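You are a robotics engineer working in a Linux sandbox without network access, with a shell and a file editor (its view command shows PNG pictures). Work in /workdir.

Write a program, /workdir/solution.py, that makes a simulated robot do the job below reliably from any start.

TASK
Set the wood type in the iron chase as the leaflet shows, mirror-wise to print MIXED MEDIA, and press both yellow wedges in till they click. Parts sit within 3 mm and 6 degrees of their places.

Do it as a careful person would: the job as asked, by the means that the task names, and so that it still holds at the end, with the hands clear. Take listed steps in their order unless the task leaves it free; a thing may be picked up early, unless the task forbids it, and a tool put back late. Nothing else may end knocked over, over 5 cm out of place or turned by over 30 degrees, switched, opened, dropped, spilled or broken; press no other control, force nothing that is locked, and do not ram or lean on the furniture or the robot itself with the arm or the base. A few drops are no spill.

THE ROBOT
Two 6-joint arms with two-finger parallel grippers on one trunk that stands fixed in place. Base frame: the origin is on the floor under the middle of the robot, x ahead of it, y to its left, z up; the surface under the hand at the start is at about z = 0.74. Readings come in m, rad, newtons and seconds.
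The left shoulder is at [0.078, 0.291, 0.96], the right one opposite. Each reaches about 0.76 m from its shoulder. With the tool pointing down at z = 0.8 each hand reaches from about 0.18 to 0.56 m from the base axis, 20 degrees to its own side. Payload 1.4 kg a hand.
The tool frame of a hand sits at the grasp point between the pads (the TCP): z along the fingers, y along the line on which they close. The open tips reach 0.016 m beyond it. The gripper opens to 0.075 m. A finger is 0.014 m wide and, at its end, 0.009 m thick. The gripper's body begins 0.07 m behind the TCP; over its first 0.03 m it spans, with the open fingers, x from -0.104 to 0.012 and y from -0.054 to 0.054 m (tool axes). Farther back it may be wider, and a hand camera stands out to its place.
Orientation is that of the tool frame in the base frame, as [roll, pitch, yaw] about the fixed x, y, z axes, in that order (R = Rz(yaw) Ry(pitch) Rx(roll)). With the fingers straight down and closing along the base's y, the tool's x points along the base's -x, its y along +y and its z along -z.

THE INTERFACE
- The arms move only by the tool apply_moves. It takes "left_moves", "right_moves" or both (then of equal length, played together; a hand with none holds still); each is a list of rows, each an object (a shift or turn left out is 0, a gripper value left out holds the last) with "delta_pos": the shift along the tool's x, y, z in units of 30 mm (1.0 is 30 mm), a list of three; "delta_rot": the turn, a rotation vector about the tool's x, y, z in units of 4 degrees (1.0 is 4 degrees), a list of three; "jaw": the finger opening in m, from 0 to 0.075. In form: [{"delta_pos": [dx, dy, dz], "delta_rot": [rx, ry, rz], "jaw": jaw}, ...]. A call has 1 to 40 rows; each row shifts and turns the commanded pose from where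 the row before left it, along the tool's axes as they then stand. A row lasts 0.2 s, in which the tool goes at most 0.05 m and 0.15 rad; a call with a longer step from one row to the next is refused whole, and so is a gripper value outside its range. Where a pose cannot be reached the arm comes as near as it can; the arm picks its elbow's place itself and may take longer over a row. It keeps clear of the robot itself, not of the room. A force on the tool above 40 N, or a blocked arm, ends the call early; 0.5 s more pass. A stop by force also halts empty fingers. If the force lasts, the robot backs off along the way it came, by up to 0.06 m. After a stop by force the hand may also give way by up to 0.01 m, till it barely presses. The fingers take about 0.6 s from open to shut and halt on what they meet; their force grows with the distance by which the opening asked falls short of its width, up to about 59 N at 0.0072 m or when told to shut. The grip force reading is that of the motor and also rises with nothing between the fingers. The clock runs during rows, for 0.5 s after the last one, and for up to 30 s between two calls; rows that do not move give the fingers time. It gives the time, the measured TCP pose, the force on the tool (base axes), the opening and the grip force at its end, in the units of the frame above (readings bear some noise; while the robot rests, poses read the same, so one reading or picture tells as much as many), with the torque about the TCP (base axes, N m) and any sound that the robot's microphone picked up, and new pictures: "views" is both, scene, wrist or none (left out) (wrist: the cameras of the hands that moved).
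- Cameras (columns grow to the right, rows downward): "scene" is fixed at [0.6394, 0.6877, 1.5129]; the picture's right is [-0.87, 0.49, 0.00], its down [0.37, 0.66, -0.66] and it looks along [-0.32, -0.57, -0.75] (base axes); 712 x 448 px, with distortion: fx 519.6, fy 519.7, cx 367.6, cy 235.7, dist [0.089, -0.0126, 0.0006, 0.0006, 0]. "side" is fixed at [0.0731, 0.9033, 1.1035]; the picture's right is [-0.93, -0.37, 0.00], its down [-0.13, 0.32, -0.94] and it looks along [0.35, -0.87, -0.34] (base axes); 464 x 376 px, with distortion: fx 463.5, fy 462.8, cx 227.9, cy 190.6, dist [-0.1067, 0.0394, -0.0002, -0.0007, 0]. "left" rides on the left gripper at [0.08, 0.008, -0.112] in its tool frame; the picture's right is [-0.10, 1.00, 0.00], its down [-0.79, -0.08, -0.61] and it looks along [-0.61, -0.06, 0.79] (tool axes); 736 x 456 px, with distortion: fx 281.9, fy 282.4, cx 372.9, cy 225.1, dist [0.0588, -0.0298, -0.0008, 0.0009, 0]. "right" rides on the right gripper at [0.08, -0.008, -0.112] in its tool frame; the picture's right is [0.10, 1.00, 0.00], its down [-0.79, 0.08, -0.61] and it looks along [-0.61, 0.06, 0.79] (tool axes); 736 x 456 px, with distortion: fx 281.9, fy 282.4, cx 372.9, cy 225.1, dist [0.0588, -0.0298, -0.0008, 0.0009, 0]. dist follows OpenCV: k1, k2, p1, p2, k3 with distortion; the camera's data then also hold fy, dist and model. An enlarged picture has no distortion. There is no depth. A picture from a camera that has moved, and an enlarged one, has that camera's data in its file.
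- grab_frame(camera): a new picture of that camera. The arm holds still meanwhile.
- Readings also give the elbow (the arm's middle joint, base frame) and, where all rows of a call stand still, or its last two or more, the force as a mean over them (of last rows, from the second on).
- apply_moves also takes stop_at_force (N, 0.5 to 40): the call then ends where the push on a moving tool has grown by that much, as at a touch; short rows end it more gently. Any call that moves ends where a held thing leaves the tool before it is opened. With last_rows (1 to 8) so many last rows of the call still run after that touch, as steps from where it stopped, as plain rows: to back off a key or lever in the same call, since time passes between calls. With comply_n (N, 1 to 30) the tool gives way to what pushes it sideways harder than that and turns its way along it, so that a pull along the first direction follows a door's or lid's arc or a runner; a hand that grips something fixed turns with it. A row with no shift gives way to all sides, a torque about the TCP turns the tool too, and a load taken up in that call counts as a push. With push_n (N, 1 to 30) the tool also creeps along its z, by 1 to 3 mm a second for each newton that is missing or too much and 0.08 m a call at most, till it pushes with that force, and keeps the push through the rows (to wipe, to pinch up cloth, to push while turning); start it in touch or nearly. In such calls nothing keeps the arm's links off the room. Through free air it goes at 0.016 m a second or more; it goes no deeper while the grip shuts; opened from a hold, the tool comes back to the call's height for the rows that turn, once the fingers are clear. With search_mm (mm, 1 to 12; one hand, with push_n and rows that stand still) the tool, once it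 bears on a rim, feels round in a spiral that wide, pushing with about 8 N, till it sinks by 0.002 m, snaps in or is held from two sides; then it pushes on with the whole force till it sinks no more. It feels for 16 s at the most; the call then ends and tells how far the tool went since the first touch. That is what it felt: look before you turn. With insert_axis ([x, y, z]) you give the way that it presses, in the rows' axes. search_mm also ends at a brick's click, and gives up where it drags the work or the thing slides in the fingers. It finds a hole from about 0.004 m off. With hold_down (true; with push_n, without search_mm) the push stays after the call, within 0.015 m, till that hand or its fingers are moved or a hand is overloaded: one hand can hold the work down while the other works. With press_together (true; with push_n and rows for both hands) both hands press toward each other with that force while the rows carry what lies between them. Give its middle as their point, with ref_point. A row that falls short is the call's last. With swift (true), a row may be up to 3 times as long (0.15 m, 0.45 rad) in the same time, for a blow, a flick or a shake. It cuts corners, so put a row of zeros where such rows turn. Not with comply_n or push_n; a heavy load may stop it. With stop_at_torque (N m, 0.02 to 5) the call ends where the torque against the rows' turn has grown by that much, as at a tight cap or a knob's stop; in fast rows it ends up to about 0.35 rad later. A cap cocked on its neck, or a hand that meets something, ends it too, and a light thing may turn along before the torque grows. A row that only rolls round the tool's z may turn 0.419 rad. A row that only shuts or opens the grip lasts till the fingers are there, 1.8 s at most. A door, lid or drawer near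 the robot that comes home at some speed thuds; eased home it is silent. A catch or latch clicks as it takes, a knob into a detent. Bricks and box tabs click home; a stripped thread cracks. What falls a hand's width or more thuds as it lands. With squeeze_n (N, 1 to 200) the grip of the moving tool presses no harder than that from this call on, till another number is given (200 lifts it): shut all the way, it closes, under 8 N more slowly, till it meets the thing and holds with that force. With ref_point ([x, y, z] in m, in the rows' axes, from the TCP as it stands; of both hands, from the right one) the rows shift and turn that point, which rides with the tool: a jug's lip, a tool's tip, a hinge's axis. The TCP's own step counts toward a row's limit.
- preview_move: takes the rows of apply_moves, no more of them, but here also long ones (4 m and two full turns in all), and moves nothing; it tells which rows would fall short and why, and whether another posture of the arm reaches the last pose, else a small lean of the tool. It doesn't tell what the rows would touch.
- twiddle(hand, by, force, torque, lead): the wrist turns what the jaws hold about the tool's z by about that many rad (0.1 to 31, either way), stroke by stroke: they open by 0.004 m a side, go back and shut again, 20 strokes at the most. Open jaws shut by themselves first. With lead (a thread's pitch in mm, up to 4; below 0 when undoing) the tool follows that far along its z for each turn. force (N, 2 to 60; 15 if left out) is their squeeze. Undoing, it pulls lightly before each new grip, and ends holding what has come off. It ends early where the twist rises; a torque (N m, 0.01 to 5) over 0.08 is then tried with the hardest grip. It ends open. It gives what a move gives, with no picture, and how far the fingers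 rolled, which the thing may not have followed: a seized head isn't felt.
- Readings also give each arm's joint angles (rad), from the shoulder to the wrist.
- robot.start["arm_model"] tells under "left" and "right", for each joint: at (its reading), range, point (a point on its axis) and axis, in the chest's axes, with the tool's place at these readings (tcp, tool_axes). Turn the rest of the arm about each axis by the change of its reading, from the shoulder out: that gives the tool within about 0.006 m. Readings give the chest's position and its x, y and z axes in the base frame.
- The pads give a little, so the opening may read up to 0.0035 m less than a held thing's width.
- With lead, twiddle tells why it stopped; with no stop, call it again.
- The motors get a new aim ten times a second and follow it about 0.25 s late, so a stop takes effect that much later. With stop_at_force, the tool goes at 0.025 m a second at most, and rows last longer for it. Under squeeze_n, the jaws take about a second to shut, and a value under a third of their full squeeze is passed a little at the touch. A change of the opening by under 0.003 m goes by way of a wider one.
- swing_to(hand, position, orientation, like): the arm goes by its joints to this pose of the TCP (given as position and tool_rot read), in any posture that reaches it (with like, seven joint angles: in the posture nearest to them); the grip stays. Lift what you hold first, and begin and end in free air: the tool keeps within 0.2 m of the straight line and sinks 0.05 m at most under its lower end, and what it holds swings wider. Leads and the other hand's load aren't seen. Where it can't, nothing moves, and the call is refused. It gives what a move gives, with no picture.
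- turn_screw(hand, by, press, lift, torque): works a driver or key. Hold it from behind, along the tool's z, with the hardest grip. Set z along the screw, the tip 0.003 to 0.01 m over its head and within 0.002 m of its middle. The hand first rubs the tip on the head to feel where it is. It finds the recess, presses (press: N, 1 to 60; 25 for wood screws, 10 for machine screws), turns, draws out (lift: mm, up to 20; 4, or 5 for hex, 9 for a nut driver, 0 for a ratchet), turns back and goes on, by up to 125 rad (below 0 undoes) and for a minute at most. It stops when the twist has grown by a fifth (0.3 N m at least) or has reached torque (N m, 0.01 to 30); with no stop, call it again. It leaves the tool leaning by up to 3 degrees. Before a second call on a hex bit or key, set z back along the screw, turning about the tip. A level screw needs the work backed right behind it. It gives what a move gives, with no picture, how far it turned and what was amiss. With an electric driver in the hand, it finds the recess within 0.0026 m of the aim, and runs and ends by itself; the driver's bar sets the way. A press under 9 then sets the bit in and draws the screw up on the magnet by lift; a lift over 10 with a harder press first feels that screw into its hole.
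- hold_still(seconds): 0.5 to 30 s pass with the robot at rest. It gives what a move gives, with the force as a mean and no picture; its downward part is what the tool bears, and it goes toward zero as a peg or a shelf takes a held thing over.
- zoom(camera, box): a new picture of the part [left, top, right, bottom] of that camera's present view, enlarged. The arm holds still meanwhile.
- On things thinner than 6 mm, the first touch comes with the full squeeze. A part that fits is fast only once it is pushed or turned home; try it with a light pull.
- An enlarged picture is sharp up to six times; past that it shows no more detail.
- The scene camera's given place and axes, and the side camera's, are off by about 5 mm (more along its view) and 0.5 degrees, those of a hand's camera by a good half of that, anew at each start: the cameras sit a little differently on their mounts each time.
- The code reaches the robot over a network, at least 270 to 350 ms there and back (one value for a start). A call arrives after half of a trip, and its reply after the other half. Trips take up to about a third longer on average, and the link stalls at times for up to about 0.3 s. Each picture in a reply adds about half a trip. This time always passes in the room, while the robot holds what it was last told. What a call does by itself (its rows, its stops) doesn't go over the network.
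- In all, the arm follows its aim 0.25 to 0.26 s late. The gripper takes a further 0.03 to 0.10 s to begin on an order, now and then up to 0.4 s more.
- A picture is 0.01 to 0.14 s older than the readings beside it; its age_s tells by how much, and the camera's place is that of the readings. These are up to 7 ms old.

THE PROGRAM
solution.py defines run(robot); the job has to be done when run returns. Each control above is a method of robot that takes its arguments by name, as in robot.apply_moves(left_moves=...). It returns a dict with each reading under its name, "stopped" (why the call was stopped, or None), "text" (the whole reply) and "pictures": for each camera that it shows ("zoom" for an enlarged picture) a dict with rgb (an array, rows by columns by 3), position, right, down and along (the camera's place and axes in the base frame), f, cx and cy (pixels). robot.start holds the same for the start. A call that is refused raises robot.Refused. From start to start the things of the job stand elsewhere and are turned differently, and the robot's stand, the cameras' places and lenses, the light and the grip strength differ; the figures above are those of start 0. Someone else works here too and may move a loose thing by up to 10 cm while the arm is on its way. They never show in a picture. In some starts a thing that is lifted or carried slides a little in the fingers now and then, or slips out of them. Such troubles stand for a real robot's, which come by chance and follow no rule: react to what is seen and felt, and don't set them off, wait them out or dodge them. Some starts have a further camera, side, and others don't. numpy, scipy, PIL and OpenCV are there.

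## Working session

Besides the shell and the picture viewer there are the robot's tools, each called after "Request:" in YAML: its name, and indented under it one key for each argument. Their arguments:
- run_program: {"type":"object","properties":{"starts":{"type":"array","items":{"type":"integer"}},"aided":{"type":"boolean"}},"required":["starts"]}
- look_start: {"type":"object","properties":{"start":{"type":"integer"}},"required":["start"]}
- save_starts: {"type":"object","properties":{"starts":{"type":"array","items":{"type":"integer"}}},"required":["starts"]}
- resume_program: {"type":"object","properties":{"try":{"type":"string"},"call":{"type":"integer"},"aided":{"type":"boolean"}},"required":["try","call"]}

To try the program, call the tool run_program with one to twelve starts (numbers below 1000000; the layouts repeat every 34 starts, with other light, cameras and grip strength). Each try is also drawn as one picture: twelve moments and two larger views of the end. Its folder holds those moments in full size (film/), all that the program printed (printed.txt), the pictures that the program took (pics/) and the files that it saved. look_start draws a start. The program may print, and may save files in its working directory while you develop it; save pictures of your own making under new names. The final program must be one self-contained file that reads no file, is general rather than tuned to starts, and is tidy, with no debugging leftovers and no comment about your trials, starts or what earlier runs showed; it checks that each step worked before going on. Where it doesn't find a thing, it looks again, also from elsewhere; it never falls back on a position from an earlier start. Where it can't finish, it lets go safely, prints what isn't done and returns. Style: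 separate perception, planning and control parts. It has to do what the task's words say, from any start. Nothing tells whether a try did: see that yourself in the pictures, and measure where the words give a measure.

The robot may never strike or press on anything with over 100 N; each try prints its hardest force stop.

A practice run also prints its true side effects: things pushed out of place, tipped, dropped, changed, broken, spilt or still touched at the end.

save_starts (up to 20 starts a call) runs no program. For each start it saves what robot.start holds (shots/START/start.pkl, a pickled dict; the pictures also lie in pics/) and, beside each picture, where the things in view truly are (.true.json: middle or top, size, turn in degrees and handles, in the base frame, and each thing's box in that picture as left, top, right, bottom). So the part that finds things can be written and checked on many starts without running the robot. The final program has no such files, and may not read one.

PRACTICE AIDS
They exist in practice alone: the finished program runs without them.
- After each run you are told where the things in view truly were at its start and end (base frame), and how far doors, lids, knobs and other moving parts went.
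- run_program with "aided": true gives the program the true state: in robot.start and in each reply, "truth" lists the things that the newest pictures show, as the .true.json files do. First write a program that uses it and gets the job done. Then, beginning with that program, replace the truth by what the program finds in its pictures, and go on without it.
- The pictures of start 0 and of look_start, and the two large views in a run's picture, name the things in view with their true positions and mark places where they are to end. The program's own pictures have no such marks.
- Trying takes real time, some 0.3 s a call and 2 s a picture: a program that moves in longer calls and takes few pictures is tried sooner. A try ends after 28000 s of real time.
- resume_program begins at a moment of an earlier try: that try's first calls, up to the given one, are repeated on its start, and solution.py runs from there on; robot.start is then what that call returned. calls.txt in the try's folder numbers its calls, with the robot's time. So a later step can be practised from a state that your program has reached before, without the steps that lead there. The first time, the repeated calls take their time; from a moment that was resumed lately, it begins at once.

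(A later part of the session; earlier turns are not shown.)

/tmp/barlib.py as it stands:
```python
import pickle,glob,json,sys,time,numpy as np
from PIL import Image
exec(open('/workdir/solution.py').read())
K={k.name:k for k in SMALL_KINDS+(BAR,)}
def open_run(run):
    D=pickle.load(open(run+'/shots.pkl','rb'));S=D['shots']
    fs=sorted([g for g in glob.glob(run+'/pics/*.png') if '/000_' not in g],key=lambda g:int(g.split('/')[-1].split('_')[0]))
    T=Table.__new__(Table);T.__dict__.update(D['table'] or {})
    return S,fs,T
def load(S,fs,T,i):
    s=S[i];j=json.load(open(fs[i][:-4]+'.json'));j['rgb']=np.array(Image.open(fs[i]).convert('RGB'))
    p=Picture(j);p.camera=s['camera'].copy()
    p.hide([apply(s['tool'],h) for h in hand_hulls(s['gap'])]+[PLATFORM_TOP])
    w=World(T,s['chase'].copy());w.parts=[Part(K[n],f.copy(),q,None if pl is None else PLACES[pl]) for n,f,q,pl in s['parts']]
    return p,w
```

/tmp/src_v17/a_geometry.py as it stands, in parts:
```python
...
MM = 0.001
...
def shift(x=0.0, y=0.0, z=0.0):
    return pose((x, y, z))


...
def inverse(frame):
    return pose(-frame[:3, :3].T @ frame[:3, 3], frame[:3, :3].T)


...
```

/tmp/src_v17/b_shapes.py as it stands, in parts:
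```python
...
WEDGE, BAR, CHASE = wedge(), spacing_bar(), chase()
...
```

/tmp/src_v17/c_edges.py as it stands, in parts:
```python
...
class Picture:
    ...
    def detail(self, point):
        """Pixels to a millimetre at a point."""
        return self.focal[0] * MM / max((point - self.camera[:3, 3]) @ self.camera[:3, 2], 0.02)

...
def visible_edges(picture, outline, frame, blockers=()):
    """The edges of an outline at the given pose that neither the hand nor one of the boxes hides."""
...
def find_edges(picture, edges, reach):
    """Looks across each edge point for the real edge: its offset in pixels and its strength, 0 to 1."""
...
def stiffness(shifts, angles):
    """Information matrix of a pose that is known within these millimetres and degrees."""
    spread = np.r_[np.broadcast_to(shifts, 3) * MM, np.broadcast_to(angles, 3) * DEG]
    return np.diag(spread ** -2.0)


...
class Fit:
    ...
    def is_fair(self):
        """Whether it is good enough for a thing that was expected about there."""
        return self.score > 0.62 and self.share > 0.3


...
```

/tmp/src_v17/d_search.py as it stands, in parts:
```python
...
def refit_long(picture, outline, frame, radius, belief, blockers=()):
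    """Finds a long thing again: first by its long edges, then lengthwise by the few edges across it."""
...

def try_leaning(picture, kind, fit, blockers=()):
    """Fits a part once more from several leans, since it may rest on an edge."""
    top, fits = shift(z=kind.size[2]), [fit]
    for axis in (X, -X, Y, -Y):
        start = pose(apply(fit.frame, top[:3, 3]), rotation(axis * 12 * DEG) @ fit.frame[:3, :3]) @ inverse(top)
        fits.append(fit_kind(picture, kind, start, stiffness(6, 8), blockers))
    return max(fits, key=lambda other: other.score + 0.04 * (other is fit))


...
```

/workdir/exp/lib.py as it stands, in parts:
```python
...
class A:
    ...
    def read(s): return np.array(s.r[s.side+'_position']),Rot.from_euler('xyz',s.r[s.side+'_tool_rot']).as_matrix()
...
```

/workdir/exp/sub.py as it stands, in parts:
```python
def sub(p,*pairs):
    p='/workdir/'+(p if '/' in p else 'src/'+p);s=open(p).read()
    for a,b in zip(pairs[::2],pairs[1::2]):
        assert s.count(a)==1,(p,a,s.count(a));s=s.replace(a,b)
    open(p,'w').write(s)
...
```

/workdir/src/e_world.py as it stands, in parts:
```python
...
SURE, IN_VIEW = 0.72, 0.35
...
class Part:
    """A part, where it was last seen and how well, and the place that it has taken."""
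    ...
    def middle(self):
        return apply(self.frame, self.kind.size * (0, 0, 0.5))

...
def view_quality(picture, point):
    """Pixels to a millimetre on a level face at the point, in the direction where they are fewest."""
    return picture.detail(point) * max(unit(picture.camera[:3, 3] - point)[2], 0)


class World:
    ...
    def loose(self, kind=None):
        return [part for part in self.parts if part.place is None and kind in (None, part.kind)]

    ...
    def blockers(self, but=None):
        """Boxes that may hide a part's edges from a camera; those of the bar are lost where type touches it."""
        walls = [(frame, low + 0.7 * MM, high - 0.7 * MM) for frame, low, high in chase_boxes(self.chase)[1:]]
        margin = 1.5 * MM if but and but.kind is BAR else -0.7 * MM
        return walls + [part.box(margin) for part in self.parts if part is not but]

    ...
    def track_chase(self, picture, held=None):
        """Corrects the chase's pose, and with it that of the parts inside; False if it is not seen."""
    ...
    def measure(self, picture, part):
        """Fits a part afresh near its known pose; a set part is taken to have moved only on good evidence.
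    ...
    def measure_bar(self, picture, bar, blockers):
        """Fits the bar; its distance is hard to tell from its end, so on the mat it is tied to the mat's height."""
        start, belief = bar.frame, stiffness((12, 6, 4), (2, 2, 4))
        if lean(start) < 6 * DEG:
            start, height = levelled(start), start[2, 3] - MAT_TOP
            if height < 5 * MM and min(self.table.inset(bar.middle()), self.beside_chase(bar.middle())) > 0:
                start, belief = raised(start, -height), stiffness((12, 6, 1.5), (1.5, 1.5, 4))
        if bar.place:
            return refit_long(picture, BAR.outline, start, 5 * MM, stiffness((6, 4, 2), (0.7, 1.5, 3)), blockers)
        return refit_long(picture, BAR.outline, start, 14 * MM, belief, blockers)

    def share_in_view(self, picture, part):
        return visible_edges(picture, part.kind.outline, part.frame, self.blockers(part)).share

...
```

```bash
cd /workdir; export OMP_NUM_THREADS=1 OPENBLAS_NUM_THREADS=1
cat > /tmp/bar2.py <<'EOF'
exec(open('/tmp/barlib.py').read())
import random
R=pickle.load(open('/tmp/barshots.pkl','rb'));random.seed(1)
R=[r for r in R if not r[2] and not r[3]];random.shuffle(R)
def support(picture,outline,frame,blockers,th=0.4):
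    edges=visible_edges(picture,outline,frame,blockers)
    if len(edges.index)==0: return 0.0
    reach=max(1.5,0.8*picture.detail(frame[:3,3]))
    offset,strength=find_edges(picture,edges,reach)
    return (edges.trust*(np.minimum(strength/0.6,1)*np.exp(-0.5*(offset/reach)**2)-th)).sum()
XS=np.arange(-120,121,8)
C={};out=[];t0=time.time()
for run,i,_,_ in R:
    if time.time()-t0>100: break
    if run not in C: C[run]=open_run(run)
    p,w=load(*C[run],i);bar=w.loose(BAR)[0]
    if w.share_in_view(p,bar)<IN_VIEW: continue
    bl=w.blockers(bar);f0=w.measure(p,bar)
    if not f0.is_fair(): continue
    prof=np.array([support(p,BAR.outline,f0.frame@shift(x*MM),bl) for x in XS])
    rec=dict(run=run,i=i,score=f0.score,share=f0.share,q=view_quality(p,bar.middle()),prof=prof,sh=[])
    d=random.choice([-1,1])*random.uniform(28,100)
    b2=Part(BAR,f0.frame@shift(d*MM),bar.quality);w.parts=[b2 if q is bar else q for q in w.parts]
    if w.share_in_view(p,b2)>=IN_VIEW:
        f=w.measure(p,b2)
        pr=np.array([support(p,BAR.outline,f.frame@shift(x*MM),bl) for x in XS])
        rec['sh']=(d,(inverse(f0.frame)@f.frame)[0,3]/MM,f.score,f.share,f.is_fair(),pr)
    out.append(rec)
pickle.dump(out,open('/tmp/bar2.pkl','wb'))
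z=list(XS).index(0)
print(len(out))
g=np.array([r['prof'].max()-r['prof'][z] for r in out]);print('true gains',np.round(np.sort(g)[::-1][:25],1))
for r in sorted(out,key=lambda r:r['prof'][z]-r['prof'].max())[:10]: print(r['run'][-14:],r['i'],'%.2f %.2f q%.1f'%(r['score'],r['share'],r['q']),XS[r['prof'].argmax()],np.round(r['prof'].max()-r['prof'][z],1),np.round(r['prof'][z]))
sh=[r for r in out if r['sh'] and abs(r['sh'][1])>12]
print('shifted',len(sh),'fair',sum(r['sh'][4] for r in sh))
for r in sh:
    d,e,s,share,fair,pr=r['sh']
    if fair: print('%s %d d%4.0f err%4.0f score %.2f share %.2f best %4d resid %4.0f gain %.1f'%(r['run'][-10:],r['i'],d,e,s,share,XS[pr.argmax()],e+XS[pr.argmax()],pr.max()-pr[z]))
EOF
time python3 /tmp/bar2.py | head -120
```

```text
306
true gains [3.8 2.9 2.8 1.7 1.5 1.2 0.8 0.8 0.8 0.8 0.8 0.7 0.7 0.6 0.6 0.6 0.6 0.6
 0.6 0.5 0.5 0.4 0.4 0.3 0.3]
ns/026_start48 43 0.69 0.43 q1.7 32 3.8 23.0
ns/027_start45 48 0.94 0.51 q2.3 -24 2.9 47.0
/052_start2810 20 0.93 0.45 q1.2 -8 2.8 42.0
ns/027_start35 27 0.87 0.46 q1.7 16 1.7 42.0
ns/035_start21 72 0.92 0.41 q1.2 56 1.5 39.0
ns/032_start50 50 0.95 0.74 q1.8 -16 1.2 72.0
ns/026_start38 42 0.98 0.79 q1.9 8 0.8 78.0
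ns/070_start13 22 0.86 0.51 q0.8 -8 0.8 48.0
ns/071_start56 34 0.92 0.42 q1.0 32 0.8 40.0
ns/026_start38 41 0.95 0.62 q2.0 32 0.8 60.0
shifted 246 fair 180
26_start43 64 d -47 err -47 score 0.91 share 0.61 best   48 resid    1 gain 23.2
32_start53 31 d  29 err  13 score 0.89 share 1.00 best   -8 resid    5 gain 1.3
32_start46 62 d -97 err-102 score 0.65 share 0.62 best  104 resid    2 gain 19.3
41_start25 21 d -42 err -39 score 0.70 share 0.43 best   40 resid    1 gain 24.4
71_start11 55 d -70 err -68 score 0.91 share 0.50 best   72 resid    4 gain 26.5
32_start50 50 d  56 err  52 score 0.85 share 0.57 best  -64 resid  -12 gain 25.4
35_start21 73 d -34 err -34 score 0.94 share 0.57 best   32 resid   -2 gain 9.5
27_start40 36 d -39 err -37 score 0.86 share 0.75 best   40 resid    3 gain 23.4
27_start41 15 d -30 err -30 score 0.82 share 0.44 best   24 resid   -6 gain 5.9
35_start21 55 d -95 err -89 score 0.80 share 0.43 best  104 resid   15 gain 16.9
26_start38 72 d  38 err  38 score 0.95 share 0.70 best  -40 resid   -2 gain 19.1
27_start40 63 d -53 err -69 score 0.64 share 0.69 best   72 resid    3 gain 25.9
40_start58 33 d  43 err  40 score 0.85 share 0.77 best  -40 resid   -0 gain 18.7
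36_start56 55 d -72 err -73 score 0.88 share 0.49 best   80 resid    7 gain 27.7
32_start50 54 d  40 err  30 score 0.77 share 0.99 best  -32 resid   -2 gain 17.7
27_start42 93 d -36 err -32 score 0.62 share 0.59 best   64 resid   32 gain 1.7
_start3820 33 d  74 err  70 score 0.73 share 0.72 best  -72 resid   -2 gain 7.1
70_start11 40 d -82 err -80 score 0.89 share 0.45 best   80 resid    0 gain 18.0
27_start44 51 d  37 err  37 score 0.66 share 0.75 best  -32 resid    5 gain 9.9
26_start43 55 d  76 err  74 score 0.63 share 0.81 best  -72 resid    2 gain 35.4
26_start15 66 d -87 err -86 score 0.69 share 0.66 best   88 resid    2 gain 30.9
27_start40 37 d  80 err  80 score 0.79 share 0.42 best  -96 resid  -16 gain 23.6
_start3820 49 d -47 err -54 score 0.84 share 0.73 best   48 resid   -6 gain 16.2
41_start27 49 d  35 err  35 score 0.65 share 0.66 best  -32 resid    3 gain 18.0
35_start21 72 d  87 err  82 score 0.81 share 0.41 best  -24 resid   58 gain 9.1
27_start45 29 d -34 err -33 score 0.71 share 0.76 best   32 resid   -1 gain 13.4
71_start11 34 d -89 err -87 score 0.68 share 0.56 best   88 resid    1 gain 19.2
27_start40 64 d  42 err  41 score 0.64 share 0.95 best  -40 resid    1 gain 22.5
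35_start21 59 d -89 err -87 score 0.74 share 0.37 best  104 resid   17 gain 17.4
35_start21 36 d -45 err -45 score 0.65 share 0.59 best   40 resid   -5 gain 6.5
41_start25 38 d -53 err -52 score 0.63 share 0.86 best   48 resid   -4 gain 15.8
36_start87 72 d -61 err -60 score 0.65 share 0.88 best   64 resid    4 gain 37.1
70_start47 20 d  62 err  57 score 0.73 share 0.51 best  -56 resid    1 gain 30.5
70_start47 58 d  35 err  34 score 0.93 share 0.68 best  -40 resid   -6 gain 14.9
27_start42 94 d  56 err  53 score 0.86 share 0.60 best  -56 resid   -3 gain 23.6
32_start46 45 d  62 err  52 score 0.86 share 0.60 best  -64 resid  -12 gain 26.6
70_start29 46 d -68 err -59 score 0.77 share 0.44 best   64 resid    5 gain 15.2
_start3820 45 d  29 err  36 score 0.88 share 0.66 best  -56 resid  -20 gain 16.4
41_start25 57 d  70 err  71 score 0.89 share 0.53 best  -72 resid   -1 gain 35.2
36_start54 46 d -69 err -71 score 0.81 share 0.48 best   96 resid   25 gain 20.3
41_start25 68 d -31 err -30 score 0.84 share 0.40 best   32 resid    2 gain 16.8
70_start13 63 d  52 err  52 score 0.93 share 0.61 best  -56 resid   -4 gain 23.3
_start3820 38 d -63 err -71 score 0.80 share 0.37 best   72 resid    1 gain 37.5
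36_start54 34 d -89 err -87 score 0.63 share 0.72 best   88 resid    1 gain 28.9
27_start45 43 d  52 err  53 score 0.84 share 0.36 best  -56 resid   -3 gain 25.9
26_start38 41 d  54 err  54 score 0.86 share 0.63 best  -16 resid   38 gain 8.3
27_start44 73 d  51 err  49 score 0.79 share 0.52 best  -48 resid    1 gain 22.1
41_start26 102 d  31 err  29 score 0.90 share 0.92 best  -24 resid    5 gain 15.1
71_start56 22 d -83 err -88 score 0.75 share 0.61 best   88 resid   -0 gain 21.6
27_start34 37 d -33 err -36 score 0.72 share 1.00 best   40 resid    4 gain 25.3
_start3820 50 d -93 err-104 score 0.81 share 0.47 best   64 resid  -40 gain 27.3
_start3820 49 d  58 err  54 score 0.84 share 0.58 best  -56 resid   -2 gain 26.7
41_start27 17 d -48 err -41 score 0.68 share 0.96 best   40 resid   -1 gain 30.7
_start3820 16 d  45 err  43 score 0.68 share 1.00 best  -40 resid    3 gain 34.2
32_start49 48 d -87 err -81 score 0.85 share 0.53 best   80 resid   -1 gain 37.5
32_start53 56 d -31 err -30 score 0.68 share 0.64 best   32 resid    2 gain 7.3
32_start47 20 d -30 err -30 score 0.66 share 0.90 best   32 resid    2 gain 8.4
27_start44 62 d  58 err  58 score 0.81 share 0.52 best  -56 resid    2 gain 3.3
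_start3820 62 d  41 err  33 score 0.83 share 0.48 best  -32 resid    1 gain 18.9
_start3820 32 d  42 err  42 score 0.67 share 0.71 best  -40 resid    2 gain 4.8
26_start15 36 d -54 err -53 score 0.72 share 0.36 best   56 resid    3 gain 24.4
71_start11 39 d -29 err -29 score 0.78 share 0.92 best   24 resid   -5 gain 15.1
27_start35 26 d  30 err  30 score 0.87 share 0.59 best  -16 resid   14 gain 4.4
27_start45 54 d  93 err  88 score 0.85 share 0.45 best  -88 resid   -0 gain 12.2
70_start29 54 d -29 err -29 score 0.63 share 0.67 best   32 resid    3 gain 13.3
27_start40 98 d -66 err -67 score 0.77 share 0.73 best   64 resid   -3 gain 30.9
36_start54 16 d -31 err -32 score 0.70 share 0.94 best   32 resid    0 gain 26.0
41_start26 85 d -43 err -43 score 0.77 share 0.59 best   40 resid   -3 gain 4.6
26_start43 57 d  45 err  44 score 0.79 share 0.85 best  -40 resid    4 gain 10.8
32_start46 40 d  51 err  51 score 0.85 share 0.62 best  -48 resid    3 gain 18.6
27_start34 25 d -42 err -42 score 0.89 share 0.41 best   40 resid   -2 gain 14.8
70_start29 71 d -42 err -37 score 0.93 share 0.69 best   40 resid    3 gain 15.1
41_start25 77 d  72 err  71 score 0.93 share 0.55 best  -72 resid   -1 gain 31.1
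26_start43 33 d  52 err  52 score 0.86 share 0.50 best  -48 resid    4 gain 0.9
36_start56 54 d  42 err  42 score 0.79 share 0.90 best  -40 resid    2 gain 14.2
41_start27 73 d  71 err  63 score 0.65 share 1.00 best  -64 resid   -1 gain 40.4
32_start53 72 d  71 err  66 score 0.62 share 1.00 best  -64 resid    2 gain 41.5
36_start57 96 d  72 err  71 score 0.92 share 0.54 best  -72 resid   -1 gain 32.3
_start3820 15 d  46 err  45 score 0.70 share 0.72 best  -24 resid   21 gain 9.7
27_start42 64 d -72 err -70 score 0.63 share 0.90 best   72 resid    2 gain 42.6
26_start38 68 d -65 err -67 score 0.90 share 0.65 best   72 resid    5 gain 24.5
40_start62 79 d -78 err -78 score 0.68 share 0.78 best   80 resid    2 gain 42.4
_start3820 39 d  78 err  79 score 0.76 share 0.65 best  -80 resid   -1 gain 23.5
27_start41 85 d  32 err  27 score 0.78 share 0.66 best  -24 resid    3 gain 5.0
35_start21 79 d -54 err -52 score 0.93 share 0.64 best   56 resid    4 gain 20.9
41_start25 72 d -46 err -43 score 0.69 share 0.49 best   48 resid    5 gain 6.6
40_start61 86 d  70 err  48 score 0.71 share 0.95 best  -48 resid    0 gain 25.4
27_start42 63 d -52 err -53 score 0.68 share 0.96 best   56 resid    3 gain 31.1
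71_start56 55 d -37 err -37 score 0.92 share 0.73 best   40 resid    3 gain 17.6
27_start41 64 d  97 err  99 score 0.66 share 0.35 best -112 resid  -13 gain 23.2
26_start43 32 d  45 err  44 score 0.76 share 0.86 best  -40 resid    4 gain 8.6
27_start34 38 d -82 err -84 score 0.65 share 0.75 best   80 resid   -4 gain 23.1
32_start51 31 d -72 err -72 score 0.75 share 0.66 best   80 resid    8 gain 42.1
27_start40 96 d -46 err -47 score 0.77 share 0.86 best   48 resid    1 gain 23.6
26_start38 31 d  55 err  55 score 0.66 share 0.45 best  -56 resid   -1 gain 5.2
34_start21 67 d -80 err -73 score 0.62 share 0.79 best   72 resid   -1 gain 55.8
27_start40 51 d  82 err  82 score 0.77 share 0.60 best  -80 resid    2 gain 37.4
41_start26 65 d  28 err  24 score 0.76 share 0.50 best  -24 resid   -0 gain 18.7
27_start40 72 d -77 err -77 score 0.64 share 0.69 best   80 resid    3 gain 20.7
27_start45 33 d  68 err  66 score 0.71 share 0.73 best  -64 resid    2 gain 12.3
32_start49 38 d  51 err  51 score 0.74 share 0.65 best  -48 resid    3 gain 5.4
32_start53 37 d -70 err -73 score 0.89 share 0.62 best   72 resid   -1 gain 23.9
_start3820 15 d  86 err  90 score 0.65 share 0.52 best  -88 resid    2 gain 26.0
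70_start13 22 d  59 err  52 score 0.63 share 0.51 best  -48 resid    4 gain 22.8
27_start40 84 d  36 err  34 score 0.65 share 0.90 best  -40 resid   -6 gain 28.0
26_start39 23 d -32 err -38 score 0.88 share 0.47 best   40 resid    2 gain 21.8
real	1m41.233s
user	1m40.155s
sys	0m0.649s
```

```bash
cd /workdir; cat src/g_planning.py
```

```text
# ======================================================================================
# Planning: the room around the hand
# ======================================================================================

PLATFORM = (np.eye(4), np.array([-0.3, -0.45, 0.5]), np.array([0.166, 0.45, 0.862]))
PLATFORM_TOP = np.reshape(np.meshgrid(np.linspace(0.05, 0.176, 8), np.linspace(-0.45, 0.45, 46), 0.862), (3, -1)).T
HOVER, CARRY = 42 * MM, 46 * MM
PITCHES, FLATTEST_VIEW = np.arange(-35, 51, 5) * DEG, 37 * DEG


def clearance(tools, points, boxes):
    """For each tool pose, the least distance between points that ride on the tool and the boxes."""
    least = np.full(len(tools), 0.05)
    placed = points @ tools[:, :3, :3].transpose(0, 2, 1) + tools[:, None, :3, 3]
    extent = np.linalg.norm(points, axis=1).max()
    for box in boxes:
        near = box_distance(box, tools[:, :3, 3]) < extent + 0.02
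        if near.any():
            least[near] = np.minimum(least[near], box_distance(box, placed[near]).min(1))
    return least


def shortfall(margin, ample):
    """A cost that is nil with an ample margin, one with none left, and endless below that."""
    return np.where(margin < 0, np.inf, np.maximum(1 - margin / ample, 0) ** 2)


def reach_strain(arm, tools, slack=0.0):
    """What it costs to come this near to the limits of the joints; slack (0 to 1) uses up the reserves."""
    joints, stretch = solve(arm.side, tools)
    readings, reserve = np.abs(joints - arm.offsets), 1 - slack
    return (shortfall(stretch - 4 * MM - reserve * 6 * MM, 25 * MM)
            + shortfall(PITCH_LIMIT - readings[:, 3] - (1 + 2 * reserve) * DEG, 6 * DEG)
            + shortfall(ROLL_LIMIT - readings[:, 5] - (1.5 + 3 * reserve) * DEG, 8 * DEG))


def strain(arm, tools, gap, world, boxes, slack=0.0):
    """The cost of each tool pose, for its reach and for the room around the hand."""
    cost = reach_strain(arm, tools, slack)
    within, points = np.isfinite(cost), hand_points(gap)
    tools, fingers, body = tools[within], points[:-FAR_POINTS], points[-FAR_POINTS:]
    lowest = (tools[:, 2, :3] @ body.T).min(1) + tools[:, 2, 3] - MAT_TOP
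    cost[within] += (shortfall(clearance(tools, points, [PLATFORM]) - (1 - 2 * slack) * 4 * MM, 15 * MM)
                     + shortfall(clearance(tools, points, [world.table.stand(slack)]) - (1 - slack) * 5 * MM, 25 * MM)
                     + shortfall(lowest - 10 * MM, 15 * MM)
                     + shortfall(clearance(tools, body, boxes) - (1 - slack) * 3 * MM, 15 * MM)
                     + shortfall(clearance(tools, fingers, boxes) + slack * 2 * MM, 5 * MM))
    return cost


def out_of_sight(tools, points):
    """For each tool pose, whether the robot's platform keeps the hand's camera from seeing around its point."""
    eyes = tools[:, :3, :3] @ CAMERA + tools[:, :3, 3]
    return behind_boxes(points - 0.02 * X + np.zeros_like(eyes), eyes, [(shift(0.01), *PLATFORM[1:])])


def drawn_back(arm, tool, back, height):
    return pose(unit(np.r_[shoulder(arm.side)[:2] - tool[:2, 3], 0]) * back + Z * height) @ tool


def route(arm, start, end, points, world, boxes):
    """Poses that lead to the end so that the points, which ride on the tool, keep clear of everything."""
    def cost(way):
        tools = np.array([tool for a, b in zip([start] + way, way) for tool in between(arm.side, a, b, 0.02)])
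        lowest = (tools[:, 2, :3] @ points.T).min(1) + tools[:, 2, 3] - MAT_TOP
        room = np.array([clearance(tools, points, [world.table.stand()]) / (30 * MM), (lowest - 20 * MM) / (18 * MM),
                         clearance(tools, points, [PLATFORM]) / (15 * MM), clearance(tools, points, boxes) / (14 * MM)])
        return (np.maximum(1 - room, 0) ** 4).sum() * 20 + 0.1 * len(tools)

    ways = [[end]]
    for back, height in ((0, 0.03), (0.04, 0.02), (0.08, 0.05), (0, 0.08), (0.15, 0.1)):
        vias = np.array([drawn_back(arm, tool, back, height) for tool in (start, end)])
        vias = list(vias[np.isfinite(reach_strain(arm, vias, 1.0))])
        ways += [[via, end] for via in vias] + [vias + [end]]
    return min(ways, key=cost)


def easiest(arms, options, cost_of):
    """The arm and the option that cost least, or None if none is possible."""
    costs = np.array([cost_of(arm) for arm in arms])
    row, number = np.unravel_index(costs.argmin(), costs.shape)
    return (arms[row], options[number]) if np.isfinite(costs.min()) else None


def plan_poke(world, arms, points, boxes, yaws=(0, 90, 180, 270)):
    """An arm, and its tool's pose over the origin, with which the shut fingertips reach points of the chase."""
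    ways = list(itertools.product(np.array(yaws) * DEG, PITCHES))
    options = np.array([upright(0, 0, 0, yaw, pitch) @ pose(-FINGERTIP) for yaw, pitch in ways])
    tools = [world.chase @ pose(point) @ options for point in points]
    drawback = np.array([(pitch / (25 * DEG)) ** 2 for _, pitch in ways])
    return easiest(arms, options, lambda arm: drawback + reach_strain(arm, raised(tools[0], HOVER), 0.5)
                   + sum(strain(arm, tool, 0, world, boxes, 0.5) for tool in tools))


def viewpoint(world, arms, point, yaw):
    """An arm and a tool pose for a good look at a point of the table, if possible from this direction."""
    ways = np.array(list(itertools.product(np.arange(-80, 81, 20) * DEG, np.arange(0, 31, 10) * DEG, (0.017, 0.06))))
    options = np.array([upright(*point, MAT_TOP, way, pitch) @ shift(back, 0, -0.135) for way, pitch, back in ways])
    drawback = np.abs(ways - (yaw, 0, 0)) @ (1, 1.5, 8) + 4 * out_of_sight(options, np.r_[point, MAT_TOP])
    return easiest(arms, options, lambda arm: drawback + strain(arm, options, WIDEST, world, [], -1.0)
                   - SIDES[arm.side] * point[1])


def lookouts(table, first):
    """Points from whose views the whole table is seen, starting at the first one and going on to the nearest."""
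    left = [apply(table.mat, (x, y, 0))[:2] for x in (-0.1, 0.09) for y in (-0.4, -0.2, 0, 0.2, 0.4)]
    points = [np.array(first)]
    while left:
        points.append(left.pop(int(np.argmin([np.linalg.norm(point - points[-1]) for point in left]))))
    return points


# ======================================================================================
# Planning: grips, and ways into the chase
# ======================================================================================

@dataclass
class Grip:
    """A tool pose in a part's frame, the width it grips, the opening it comes with, its drawback,
    and how far a slant lowers one of the open fingers."""
    tool: np.ndarray
    width: float
    opening: float
    cost: float = 0.0
    dip: float = 0.0

    def squared(self, kind):
        """The grip as it is once the part has turned square to the pads."""
        return Grip(inverse(squared_up(inverse(self.tool), kind)), self.width, self.opening)

    def suits_chase(self):
        """Whether the fingers come from above, on the part's front and back and near its middle."""
        return abs(self.tool[1, 1]) > 0.98 and self.tool[2, 2] < -0.6 and abs(apply(self.tool, FINGERTIP)[0]) < 20 * MM


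def grips_on(part, slants=(0,)):
    """Fingertip grips from above on a part as it lies; a slant leans the hand toward one of its fingers."""
    (stance, size), grips = part.stance(), []
    styles = [(0, 8, 4.5), (0, 6, 4.5)] + [(slant * DEG, 6 if slant else 8, 8) for slant in slants]
    for quarter in range(4):
        length, width = size[:2] if quarter % 2 == 0 else size[1::-1]
        offsets = (0, 14, -14, 40, -40, 70, -70) if length > 0.1 else (0, 4, -4)
        for pitch, offset, (slant, depth, room) in itertools.product(PITCHES, offsets, styles if width < 0.05 else []):
            sunk = (depth - 3 * abs(np.sin(pitch))) * MM + abs(np.sin(slant)) * width / 2
            tool = (stance @ turn(Z, quarter * np.pi / 2) @ shift(offset * MM, 0, size[2] - sunk) @ turn(X, slant)
                    @ upright(0, 0, 0, 0, pitch) @ pose(-FINGERTIP))
            drawback = ((pitch / (32 * DEG)) ** 2 + abs(slant) / (8 * DEG) + abs(offset) / (length / MM) * 2
                        + (16 - room - depth) / 9)
            opening = width + 2 * room * MM
            grips.append(Grip(tool, width, opening, drawback, abs(np.sin(slant)) * opening / 2))
    return grips


def grip_costs(arm, frames, grips, world, boxes, slack=0.0):
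    """The cost of taking (or leaving) a part with each grip (rows) at each of the poses (columns).

    The shut fingers must not catch a neighbour along with the part.
    """
    costs = np.zeros((len(grips), len(frames)))
    for width, opening in {(grip.width, grip.opening) for grip in grips}:
        rows = [number for number, grip in enumerate(grips) if (grip.width, grip.opening) == (width, opening)]
        tools = (frames[None] @ np.array([grips[row].tool for row in rows])[:, None]).reshape(-1, 4, 4)
        cost = strain(arm, tools, opening, world, boxes, slack) + reach_strain(arm, raised(tools, CARRY), slack) / 2
        cost += sum(out_of_sight(raised(tools, height), tools[:, :3, 3] - 0.02 * Z) for height in (16 * MM, HOVER))
        within, fingers = np.isfinite(cost), hand_points(width)[:-FAR_POINTS]
        cost[within] += shortfall(clearance(tools[within], fingers, boxes) - (1 - slack) * MM, 2 * MM)
        costs[rows] = cost.reshape(len(rows), -1)
    return costs


def taking_costs(arm, part, grips, world, slack):
    costs = grip_costs(arm, part.frame[None], grips, world, world.obstacles(part), slack)[:, 0]
    for tool, blame in world.failed_grips[part.kind]:
        costs += [blame * (mismatch(grip.tool, tool) < 20 * MM) for grip in grips]
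    return costs + [grip.cost for grip in grips]


@dataclass
class Entry:
    """How a part goes into its place: flipped, if it looks the same so, and with which edge leading."""
    place: Place
    flip: np.ndarray
    near_edge_leads: bool = False

    def across(self, y):
        """An offset across the lane, mirrored about the lane's middle if the near edge leads."""
        return self.place.kind.size[1] - LANE_WIDTH - y if self.near_edge_leads else y


def lane_is_tight(world, place):
    return place.row == "near" or (place.row == "far" and bool(world.holder(BAR_PLACE)))


def entries(world, place):
    leads = (False, True) if lane_is_tight(world, place) else (False,)
    return [Entry(place, flip, lead) for flip in flips_of(place.kind) for lead in leads]


def way_in(world, entry, lift=0.0):
    """Poses of a part in the chase's frame: above its place, entered, and then feeling its way home.

    The part goes in a little off the corner, with the edge that leads held low where its lane is
    tight, slides up against wall and neighbour, levels out and settles on the floor.  A wedge
    comes down over the rim, since it would topple a block on whose edge it landed, and from there
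    first closes its row up.  All but the last pose lie higher by the lift.
    """
    place, side = entry.place, -1 if entry.near_edge_leads else 1
    width, depth, _ = place.kind.size
    level, back = place.frame, -7 - min(world.lag(place) / MM, 8)
    tilted = level @ about((0, side * depth / 2, 0), turn(X, -side * 10 * DEG))
    if place.kind is BAR:
        level = shift(y=-17 * MM) @ level
        tilted = level @ about((width / 2, 0, 0), turn(Y, 4 * DEG))
        steps = [(-8, 0, 28, tilted), (-8, 0, 3, tilted), (7, 0, 3, tilted), (7, 0, 2, level), (4, 0, -4, level)]
    elif place.kind is WEDGE:
        steps = [(back - 6, -1, 29, level), (back - 6, -1, 15, level), (8, -2, 15, level), (-1, -9, 14, tilted),
                 (-1, -9, 6, tilted), (-1, 5, 5, tilted), (-1, 4, 4, level), (-1, -1, -5, level)]
    elif lane_is_tight(world, place):
        steps = [(back, -6, 29, tilted), (back, -6, 5, tilted), (back + 1, 5, 5, tilted), (-4, 4, 6, level),
                 (11, -1, 6, level), (11, -2, -4, level)]
    else:
        steps = [(back, -7, 29, level), (back, -7, 4, level), (-2, 3, 4, level), (11, 4, 5, level), (11, 6, -3, level)]
    return [shift(x * MM, entry.across(y * MM), z * MM + lift * (z > 0)) @ frame @ entry.flip
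            for x, y, z, frame in steps]


def way_to_shunt(world, bar):
    """From where to where, in the chase's frame, fingertips push the bar for one end to stand clear of the chase."""
    into = inverse(world.chase)
    middle = apply(into, bar.middle()) * (1, 1.03, 0) + 6 * MM * Z
    along = unit((into @ bar.frame)[:3, 0] * (1, 1, 0))
    along *= np.sign(along @ (4 * middle + (into @ world.table.mat)[:3, 3] - 0.03 * into[:3, 0]))
    behind = middle - (BAR.size[0] / 2 + 15 * MM) * along
    return [behind, behind + (75 * MM - middle @ along) * along]


def setting_costs(arm, entry, grips, world, but, slack=0.0):
    """The cost of setting a part in its place with each grip.

    A hand pitched far forward costs extra, since its camera then sees the chase too flatly, and so
    does a leading near edge, which pushes away from the corner that the type is set into.
    """
    way = world.chase @ np.array(way_in(world, entry))
    home = raised(way[-1] if entry.place is BAR_PLACE else world.chase @ entry.place.frame @ entry.flip, 4 * MM)
    costs = np.full(len(grips), np.inf)
    rows = [number for number, grip in enumerate(grips) if grip.suits_chase()]
    if rows:
        tools = np.array([grips[row].tool for row in rows])
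        costs[rows] = strain(arm, home @ tools, grips[rows[0]].width + 2 * MM, world, world.obstacles(but), slack)
        costs[rows] += 2.5 * (tools[:, 2, 2] > -np.cos(FLATTEST_VIEW)) + 1.5 * entry.near_edge_leads
        for frame in (*way[:-1], raised(way[0], 10 * MM)):
            costs[rows] += reach_strain(arm, frame @ tools, slack) / len(way)
    return costs


def tipped(part, grip):
    """A fallen part's pose over the origin once the hand has turned it so far toward upright that it
    drops into that stance; None if this grip cannot do it.  A block is pitched, the bar is rolled."""
    lying = inverse(part.stance()[0])
    axis, angle = (lying[:3, 0], 47 * DEG) if part.kind is BAR else ((lying @ grip.tool)[:3, 1], 78 * DEG)
    for way in (turn(axis, angle) @ lying, turn(axis, -angle) @ lying):
        if way[2, 2] > lying[2, 2] + 0.5 and (way @ grip.tool)[2, 2] < -0.675:
            points = apply(way, part.kind.points())
            return shift(*-points.mean(0)[:2], -points[:, 2].min()) @ way
    return None


# ======================================================================================
# Planning: the next move of a part
# ======================================================================================

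REGRIP = 1.2


@dataclass
class Plan:
    """How one arm moves a part: into its place (by an entry), or else to a spot on the mat."""
    cost: float
    part: Part
    arm: Linkage = None
    grip: Grip = None
    entry: Entry = None
    spot: np.ndarray = None


def free_spots(world, part, clear):
    """Level poses on the mat at which a part, in its present stance, would have this much room around it."""
    xs, ys = (np.arange(-half + 0.04, half - 0.035, 0.035) for half in MAT_HALF)
    frames = np.array([world.table.mat @ shift(x, y) @ turn(Z, angle * DEG)
                       for x in xs for y in ys for angle in range(0, 360, 20)])
    edge = np.c_[rectangle(*part.stance()[1][:2]), np.full(4, 10 * MM)]
    edge = np.vstack([edge + share * (np.roll(edge, 1, 0) - edge) for share in np.arange(0, 1, 0.25)])
    corners = edge @ frames[:, :3, :3].transpose(0, 2, 1) + frames[:, None, :3, 3]
    frames = frames[world.table.inset(corners).min(1) > 15 * MM]
    frames = frames[clearance(frames, edge, world.obstacles(part)) > clear]
    return frames[np.linspace(0, len(frames) - 1, min(len(frames), 700)).astype(int)]


def cheapest(grips, costs, count):
    """A few cheap grips that differ from each other in their direction, with their costs."""
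    chosen = []
    for number in np.argsort(costs):
        if np.isfinite(costs[number]) and len(chosen) < count and all(
                mismatch(grip.tool, grips[number].tool) > 13 * MM for grip, _ in chosen):
            chosen.append((grips[number], costs[number]))
    return chosen


def detour(world, part, spots):
    return 0.7 * sum(np.linalg.norm(spots[:, :2, 3] - frame[:2, 3], axis=1) for frame in (part.frame, world.chase))


def plan_setting(world, arms, part, place, slack):
    grips, plans = grips_on(part), []
    for arm in arms:
        taking = taking_costs(arm, part, grips, world, slack)
        for entry in entries(world, place):
            costs = taking + setting_costs(arm, entry, grips, world, part, slack)
            plans.append(Plan(costs.min(), part, arm, grips[costs.argmin()], entry))
    return min(plans, key=lambda plan: plan.cost)


def tipping_grips(part):
    return [grip for grip in grips_on(part) if tipped(part, grip) is not None]


def plan_righting(world, arms, part, slack):
    spots, grips, best = free_spots(world, part, 26 * MM), tipping_grips(part), Plan(np.inf, part)
    for arm in arms if grips and len(spots) else []:
        for grip, cost in cheapest(grips, taking_costs(arm, part, grips, world, slack), 2):
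            frames = spots @ tipped(part, grip)
            costs = grip_costs(arm, frames, [grip], world, world.obstacles(part))[0] + detour(world, part, frames)
            if cost + costs.min() < best.cost:
                best = Plan(cost + costs.min(), part, arm, grip, spot=frames[costs.argmin()])
    return best


def later_grips(world, arms, part, place, slack):
    """The (arm, grip, cost) choices by which a part could be righted or set from a handy spot."""
    grips = tipping_grips(part) if part.has_fallen() else grips_on(part)
    drawback, choices = np.array([grip.cost for grip in grips]), []
    for arm, entry in itertools.product(arms, entries(world, place) if place else [None]):
        costs = setting_costs(arm, entry, grips, world, part, slack) if entry else 0.0
        choices += [(arm, grip, cost) for grip, cost in cheapest(grips, costs + drawback, 5)]
    return choices


def plan_staging(world, arms, part, later, slack):
    """The best way to move a part to a free spot at which it can be taken by one of the later choices."""
    boxes, best = world.obstacles(part), Plan(np.inf, part)
    spots = free_spots(world, part, (26 - 12 * slack) * MM) @ inverse(part.stance()[0])
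    onward = np.full(len(spots), np.inf)
    for arm, grip, cost in later if len(spots) else []:
        onward = np.minimum(onward, cost + grip_costs(arm, spots, [grip], world, boxes)[0])
    spots, onward = spots[np.isfinite(onward)], onward[np.isfinite(onward)]
    grips = grips_on(part, (0, 10, -10, 20, -20) if slack else (0,))
    for arm in arms if len(spots) else []:
        for grip, cost in cheapest(grips, taking_costs(arm, part, grips, world, slack), 4):
            leaving = grip_costs(arm, spots, [grip.squared(part.kind)], world, boxes)[0]
            costs = cost + leaving + onward + detour(world, part, spots)
            if costs.min() < best.cost:
                best = Plan(costs.min(), part, arm, grip, spot=spots[costs.argmin()])
    return best


def plan_passing(world, arms, part, later, slack):
    """The best way to bring a part nearer to the arm that is to go on with it, if that arm can hardly take it."""
    receiver, _, onward = min(later, key=lambda choice: choice[2])
    grips = grips_on(part)
    worthwhile = taking_costs(receiver, part, grips, world, slack).min() - REGRIP
    if worthwhile > 0.5:
        handy = cheapest(grips, np.array([grip.cost for grip in grips]), 20)
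        plan = plan_staging(world, arms, part, [(receiver, grip, cost) for grip, cost in handy], slack)
        if plan.cost < worthwhile:
            plan.cost += onward + 2.5 * REGRIP
            return plan
    return Plan(np.inf, part)


def plan_part(world, arms, part, place, slack):
    """The best next move for a part on its way to a place, or, with no place, merely out of the way."""
    direct = Plan(np.inf, part)
    if part.has_fallen():
        direct, place = plan_righting(world, arms, part, slack), None
    elif place:
        direct = plan_setting(world, arms, part, place, slack)
    if direct.cost < (np.inf if part.has_fallen() else 1.5):
        return direct
    later = later_grips(world, arms, part, place, slack)
    staged = plan_staging(world, arms, part, later, slack)
    staged.cost += REGRIP
    best = min(direct, staged, key=lambda plan: plan.cost)
    if place and later and best.cost > 3 * REGRIP:
        return min(best, plan_passing(world, arms, part, later, slack), key=lambda plan: plan.cost)
    return best


def plan_move(world, arms, place):
    """The next move toward filling a place.

    Fallen parts and parts that lie wrongly in the chase are dealt with first.  If no part of the
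    right kind can be gripped, one that crowds it is moved away.
    """
    followers, inside = world.row_part(place, 1), world.inside()
    urgent = followers[-1:] or [part for part in world.loose() if part in inside or part.has_fallen()]
    wanted = [] if followers else world.loose(place.kind)
    crowding = [part for part in world.loose() if part not in wanted and part.crowds(wanted)]
    for parts in (urgent, wanted, crowding):
        for slack in (0.0, 0.5, 1.0):
            plans = [plan_part(world, arms, part, place if part.kind is place.kind else None, slack) for part in parts]
            if any(np.isfinite(plan.cost) for plan in plans):
                return min(plans, key=lambda plan: plan.cost)
    return None


def nearest_spot(world, arm, part, grip):
    """A free spot near a part in the hand at which the arm can leave it, or None."""
    spots = free_spots(world, part, 12 * MM) @ inverse(part.stance()[0])
    for slack in (0.3, 1.0) if len(spots) else ():
        costs = grip_costs(arm, spots, [grip], world, world.obstacles(part), slack)[0] + 4 * detour(world, part, spots)
        if np.isfinite(costs.min()):
            return spots[costs.argmin()]
    return None
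```

```bash
cd /workdir; export OMP_NUM_THREADS=1 OPENBLAS_NUM_THREADS=1
cat > /tmp/bar3.py <<'EOF'
exec(open('/tmp/barlib.py').read())
import random
R=pickle.load(open('/tmp/barshots.pkl','rb'));random.seed(2)
mode=sys.argv[1]
R=[r for r in R if (r[2] if mode=='set' else not r[2] and not r[3])];random.shuffle(R)
def support(picture,outline,frame,blockers,th=0.4):
    edges=visible_edges(picture,outline,frame,blockers)
    if len(edges.index)==0: return 0.0
    reach=max(1.5,0.8*picture.detail(frame[:3,3]))
    offset,strength=find_edges(picture,edges,reach)
    return (edges.trust*(np.minimum(strength/0.6,1)*np.exp(-0.5*(offset/reach)**2)-th)).sum()
XS=np.arange(-120,121,8)
C={};out=[];t0=time.time()
for run,i,_,_ in R:
    if time.time()-t0>float(sys.argv[2]): break
    if run not in C: C[run]=open_run(run)
    p,w=load(*C[run],i);bar=[q for q in w.parts if q.kind is BAR][0]
    if w.share_in_view(p,bar)<IN_VIEW: continue
    if mode=='set': w.track_chase(p)
    if w.share_in_view(p,bar)<IN_VIEW: continue
    bl=w.blockers(bar);f0=w.measure(p,bar)
    prof=np.array([support(p,BAR.outline,f0.frame@shift(x*MM),bl) for x in XS])
    out.append(dict(run=run,i=i,score=f0.score,share=f0.share,q=view_quality(p,bar.middle()),prof=prof,n=sum(q.place is not None for q in w.parts)))
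z=list(XS).index(0)
print(len(out),'fair',sum(r['score']>.62 for r in out))
for r in sorted(out,key=lambda r:r['prof'][z]-r['prof'].max())[:25]: print(r['run'][-14:],r['i'],'n',r['n'],'%.2f %.2f q%.1f'%(r['score'],r['share'],r['q']),XS[r['prof'].argmax()],np.round(r['prof'].max()-r['prof'][z],1),np.round(r['prof'][z]))
EOF
python3 /tmp/bar3.py set 80; python3 /tmp/bar3.py loose 120
```

```text
206 fair 199
ns/026_start48 117 n 14 0.00 0.00 q1.6 120 3.8 -4.0
ns/027_start35 134 n 10 0.70 0.28 q0.7 16 3.3 15.0
ns/040_start62 96 n 7 0.47 0.46 q1.5 -88 2.8 8.0
ns/026_start38 90 n 8 0.54 0.34 q1.8 -104 2.2 8.0
ns/026_start48 64 n 7 0.61 0.65 q1.7 24 1.5 26.0
ns/043_start63 132 n 12 0.80 0.11 q1.7 -48 1.5 9.0
ns/036_start87 83 n 7 1.00 0.68 q1.6 -16 1.2 57.0
ns/040_start62 91 n 7 0.99 0.70 q1.7 8 1.2 59.0
ns/032_start47 64 n 7 0.99 0.74 q1.7 -8 1.2 61.0
/072_start3820 70 n 7 0.98 0.69 q1.8 -16 1.0 56.0
ns/026_start38 79 n 7 0.81 0.64 q1.7 8 1.0 49.0
ns/026_start52 83 n 7 0.98 0.62 q1.9 -16 0.7 52.0
ns/032_start51 75 n 7 0.98 0.66 q1.8 -16 0.6 55.0
ns/026_start13 70 n 7 0.98 0.70 q1.8 8 0.6 58.0
ns/027_start34 69 n 7 0.99 0.66 q1.9 -8 0.6 55.0
ns/027_start36 138 n 7 0.99 0.66 q1.8 16 0.6 55.0
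ns/040_start58 70 n 7 0.99 0.71 q1.7 -8 0.6 60.0
ns/027_start45 68 n 7 0.99 0.70 q1.7 -8 0.6 59.0
ns/032_start49 75 n 7 0.99 0.65 q1.9 8 0.6 54.0
ns/027_start40 121 n 7 0.99 0.67 q1.8 -8 0.6 56.0
ns/040_start61 91 n 7 0.99 0.70 q1.7 -8 0.6 58.0
ns/032_start53 83 n 7 0.99 0.67 q1.8 -8 0.6 56.0
ns/026_start52 82 n 7 0.98 0.71 q1.7 16 0.6 59.0
ns/070_start29 78 n 7 0.99 0.64 q1.9 -16 0.6 53.0
ns/032_start46 71 n 7 0.99 0.69 q1.8 -8 0.6 57.0
654 fair 573
ns/035_start21 81 n 6 0.03 0.54 q1.9 120 31.0 -31.0
ns/040_start62 82 n 6 0.09 0.73 q0.3 -120 26.7 -36.0
ns/041_start26 104 n 6 0.02 0.68 q1.1 120 26.1 -40.0
ns/043_start29 72 n 6 0.02 1.00 q1.0 120 23.5 -59.0
/071_start3820 66 n 6 0.10 0.70 q1.6 -120 21.3 -29.0
ns/043_start63 72 n 6 0.13 0.62 q1.0 -120 20.2 -23.0
ns/040_start61 83 n 6 0.09 0.43 q0.2 96 19.8 -20.0
ns/071_start11 57 n 6 0.06 0.37 q1.7 120 19.1 -19.0
ns/027_start36 125 n 6 0.26 0.80 q1.9 -72 17.3 -10.0
ns/040_start61 45 n 2 0.18 0.72 q2.2 120 16.6 -21.0
ns/027_start34 65 n 6 0.08 0.94 q0.6 -120 16.2 -44.0
ns/040_start62 57 n 3 0.28 0.70 q0.8 40 15.9 -8.0
ns/026_start39 59 n 6 0.11 0.89 q0.9 -120 15.3 -35.0
ns/027_start36 53 n 4 0.23 0.88 q0.7 -96 14.6 -18.0
ns/041_start27 76 n 6 0.11 0.40 q0.2 80 14.1 -14.0
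ns/040_start61 47 n 3 0.21 0.65 q2.0 120 14.0 -16.0
ns/043_start63 67 n 6 0.17 0.84 q0.1 120 12.2 -22.0
ns/070_start29 69 n 6 0.18 0.82 q0.1 80 12.2 -21.0
ns/040_start61 46 n 2 0.25 0.66 q2.3 56 12.1 -10.0
ns/027_start36 126 n 6 0.31 0.60 q1.4 -72 11.9 -6.0
ns/040_start61 62 n 4 0.22 0.49 q2.6 -120 11.8 -13.0
ns/034_start21 14 n 0 0.24 0.56 q1.7 -40 10.5 -10.0
ns/027_start44 45 n 1 0.62 0.23 q0.3 24 10.1 11.0
ns/026_start48 47 n 5 0.16 0.69 q1.7 -120 9.9 -16.0
ns/026_start48 15 n 0 0.04 0.37 q1.7 -120 9.5 -17.0
```

```bash
cd /workdir; export OMP_NUM_THREADS=1 OPENBLAS_NUM_THREADS=1
python3 - <<'EOF'
exec(open('/workdir/exp/sub.py').read())
sub('src/d_search.py','''def try_leaning(''','''def lengthwise_slip(picture, frame, blockers=()):
    """How far the bar has clearly gone along itself from a pose; its long edges would fit at any such shift."""
    def support(x):
        edges = visible_edges(picture, BAR.outline, frame @ shift(x), blockers)
        if len(edges.index) == 0:
            return 0.0
        offset, strength = find_edges(picture, edges, reach)
        return edges.trust @ (np.minimum(strength / 0.6, 1) * np.exp(-0.5 * (offset / reach) ** 2) - 0.4)

    reach = max(1.5, 0.8 * picture.detail(frame[:3, 3]))
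    best = max(np.arange(-120, 121, 8) * MM, key=lambda x: support(x) - abs(x) / 0.05)
    return best if support(best) > max(support(0), 0) + 5 else 0.0


def try_leaning(''')
sub('src/e_world.py','''        if bar.place:
            return refit_long(picture, BAR.outline, start, 5 * MM, stiffness((6, 4, 2), (0.7, 1.5, 3)), blockers)
        return refit_long(picture, BAR.outline, start, 14 * MM, belief, blockers)
''','''        radius, tie = (5 * MM, stiffness((6, 4, 2), (0.7, 1.5, 3))) if bar.place else (14 * MM, belief)
        fit = refit_long(picture, BAR.outline, start, radius, tie, blockers)
        slip = lengthwise_slip(picture, fit.frame, blockers)
        return refit_long(picture, BAR.outline, fit.frame @ shift(slip), 8 * MM, belief, blockers) if slip else fit
''')
EOF
python3 build.py; python3 exp/dry.py 13 | tail -3; cp /tmp/v11b.png /tmp/v11c.png
```

```text
2487 lines
The type is set and both wedges have clicked.
13 rows 2949 calls 301 pics 171 cpu 27
```

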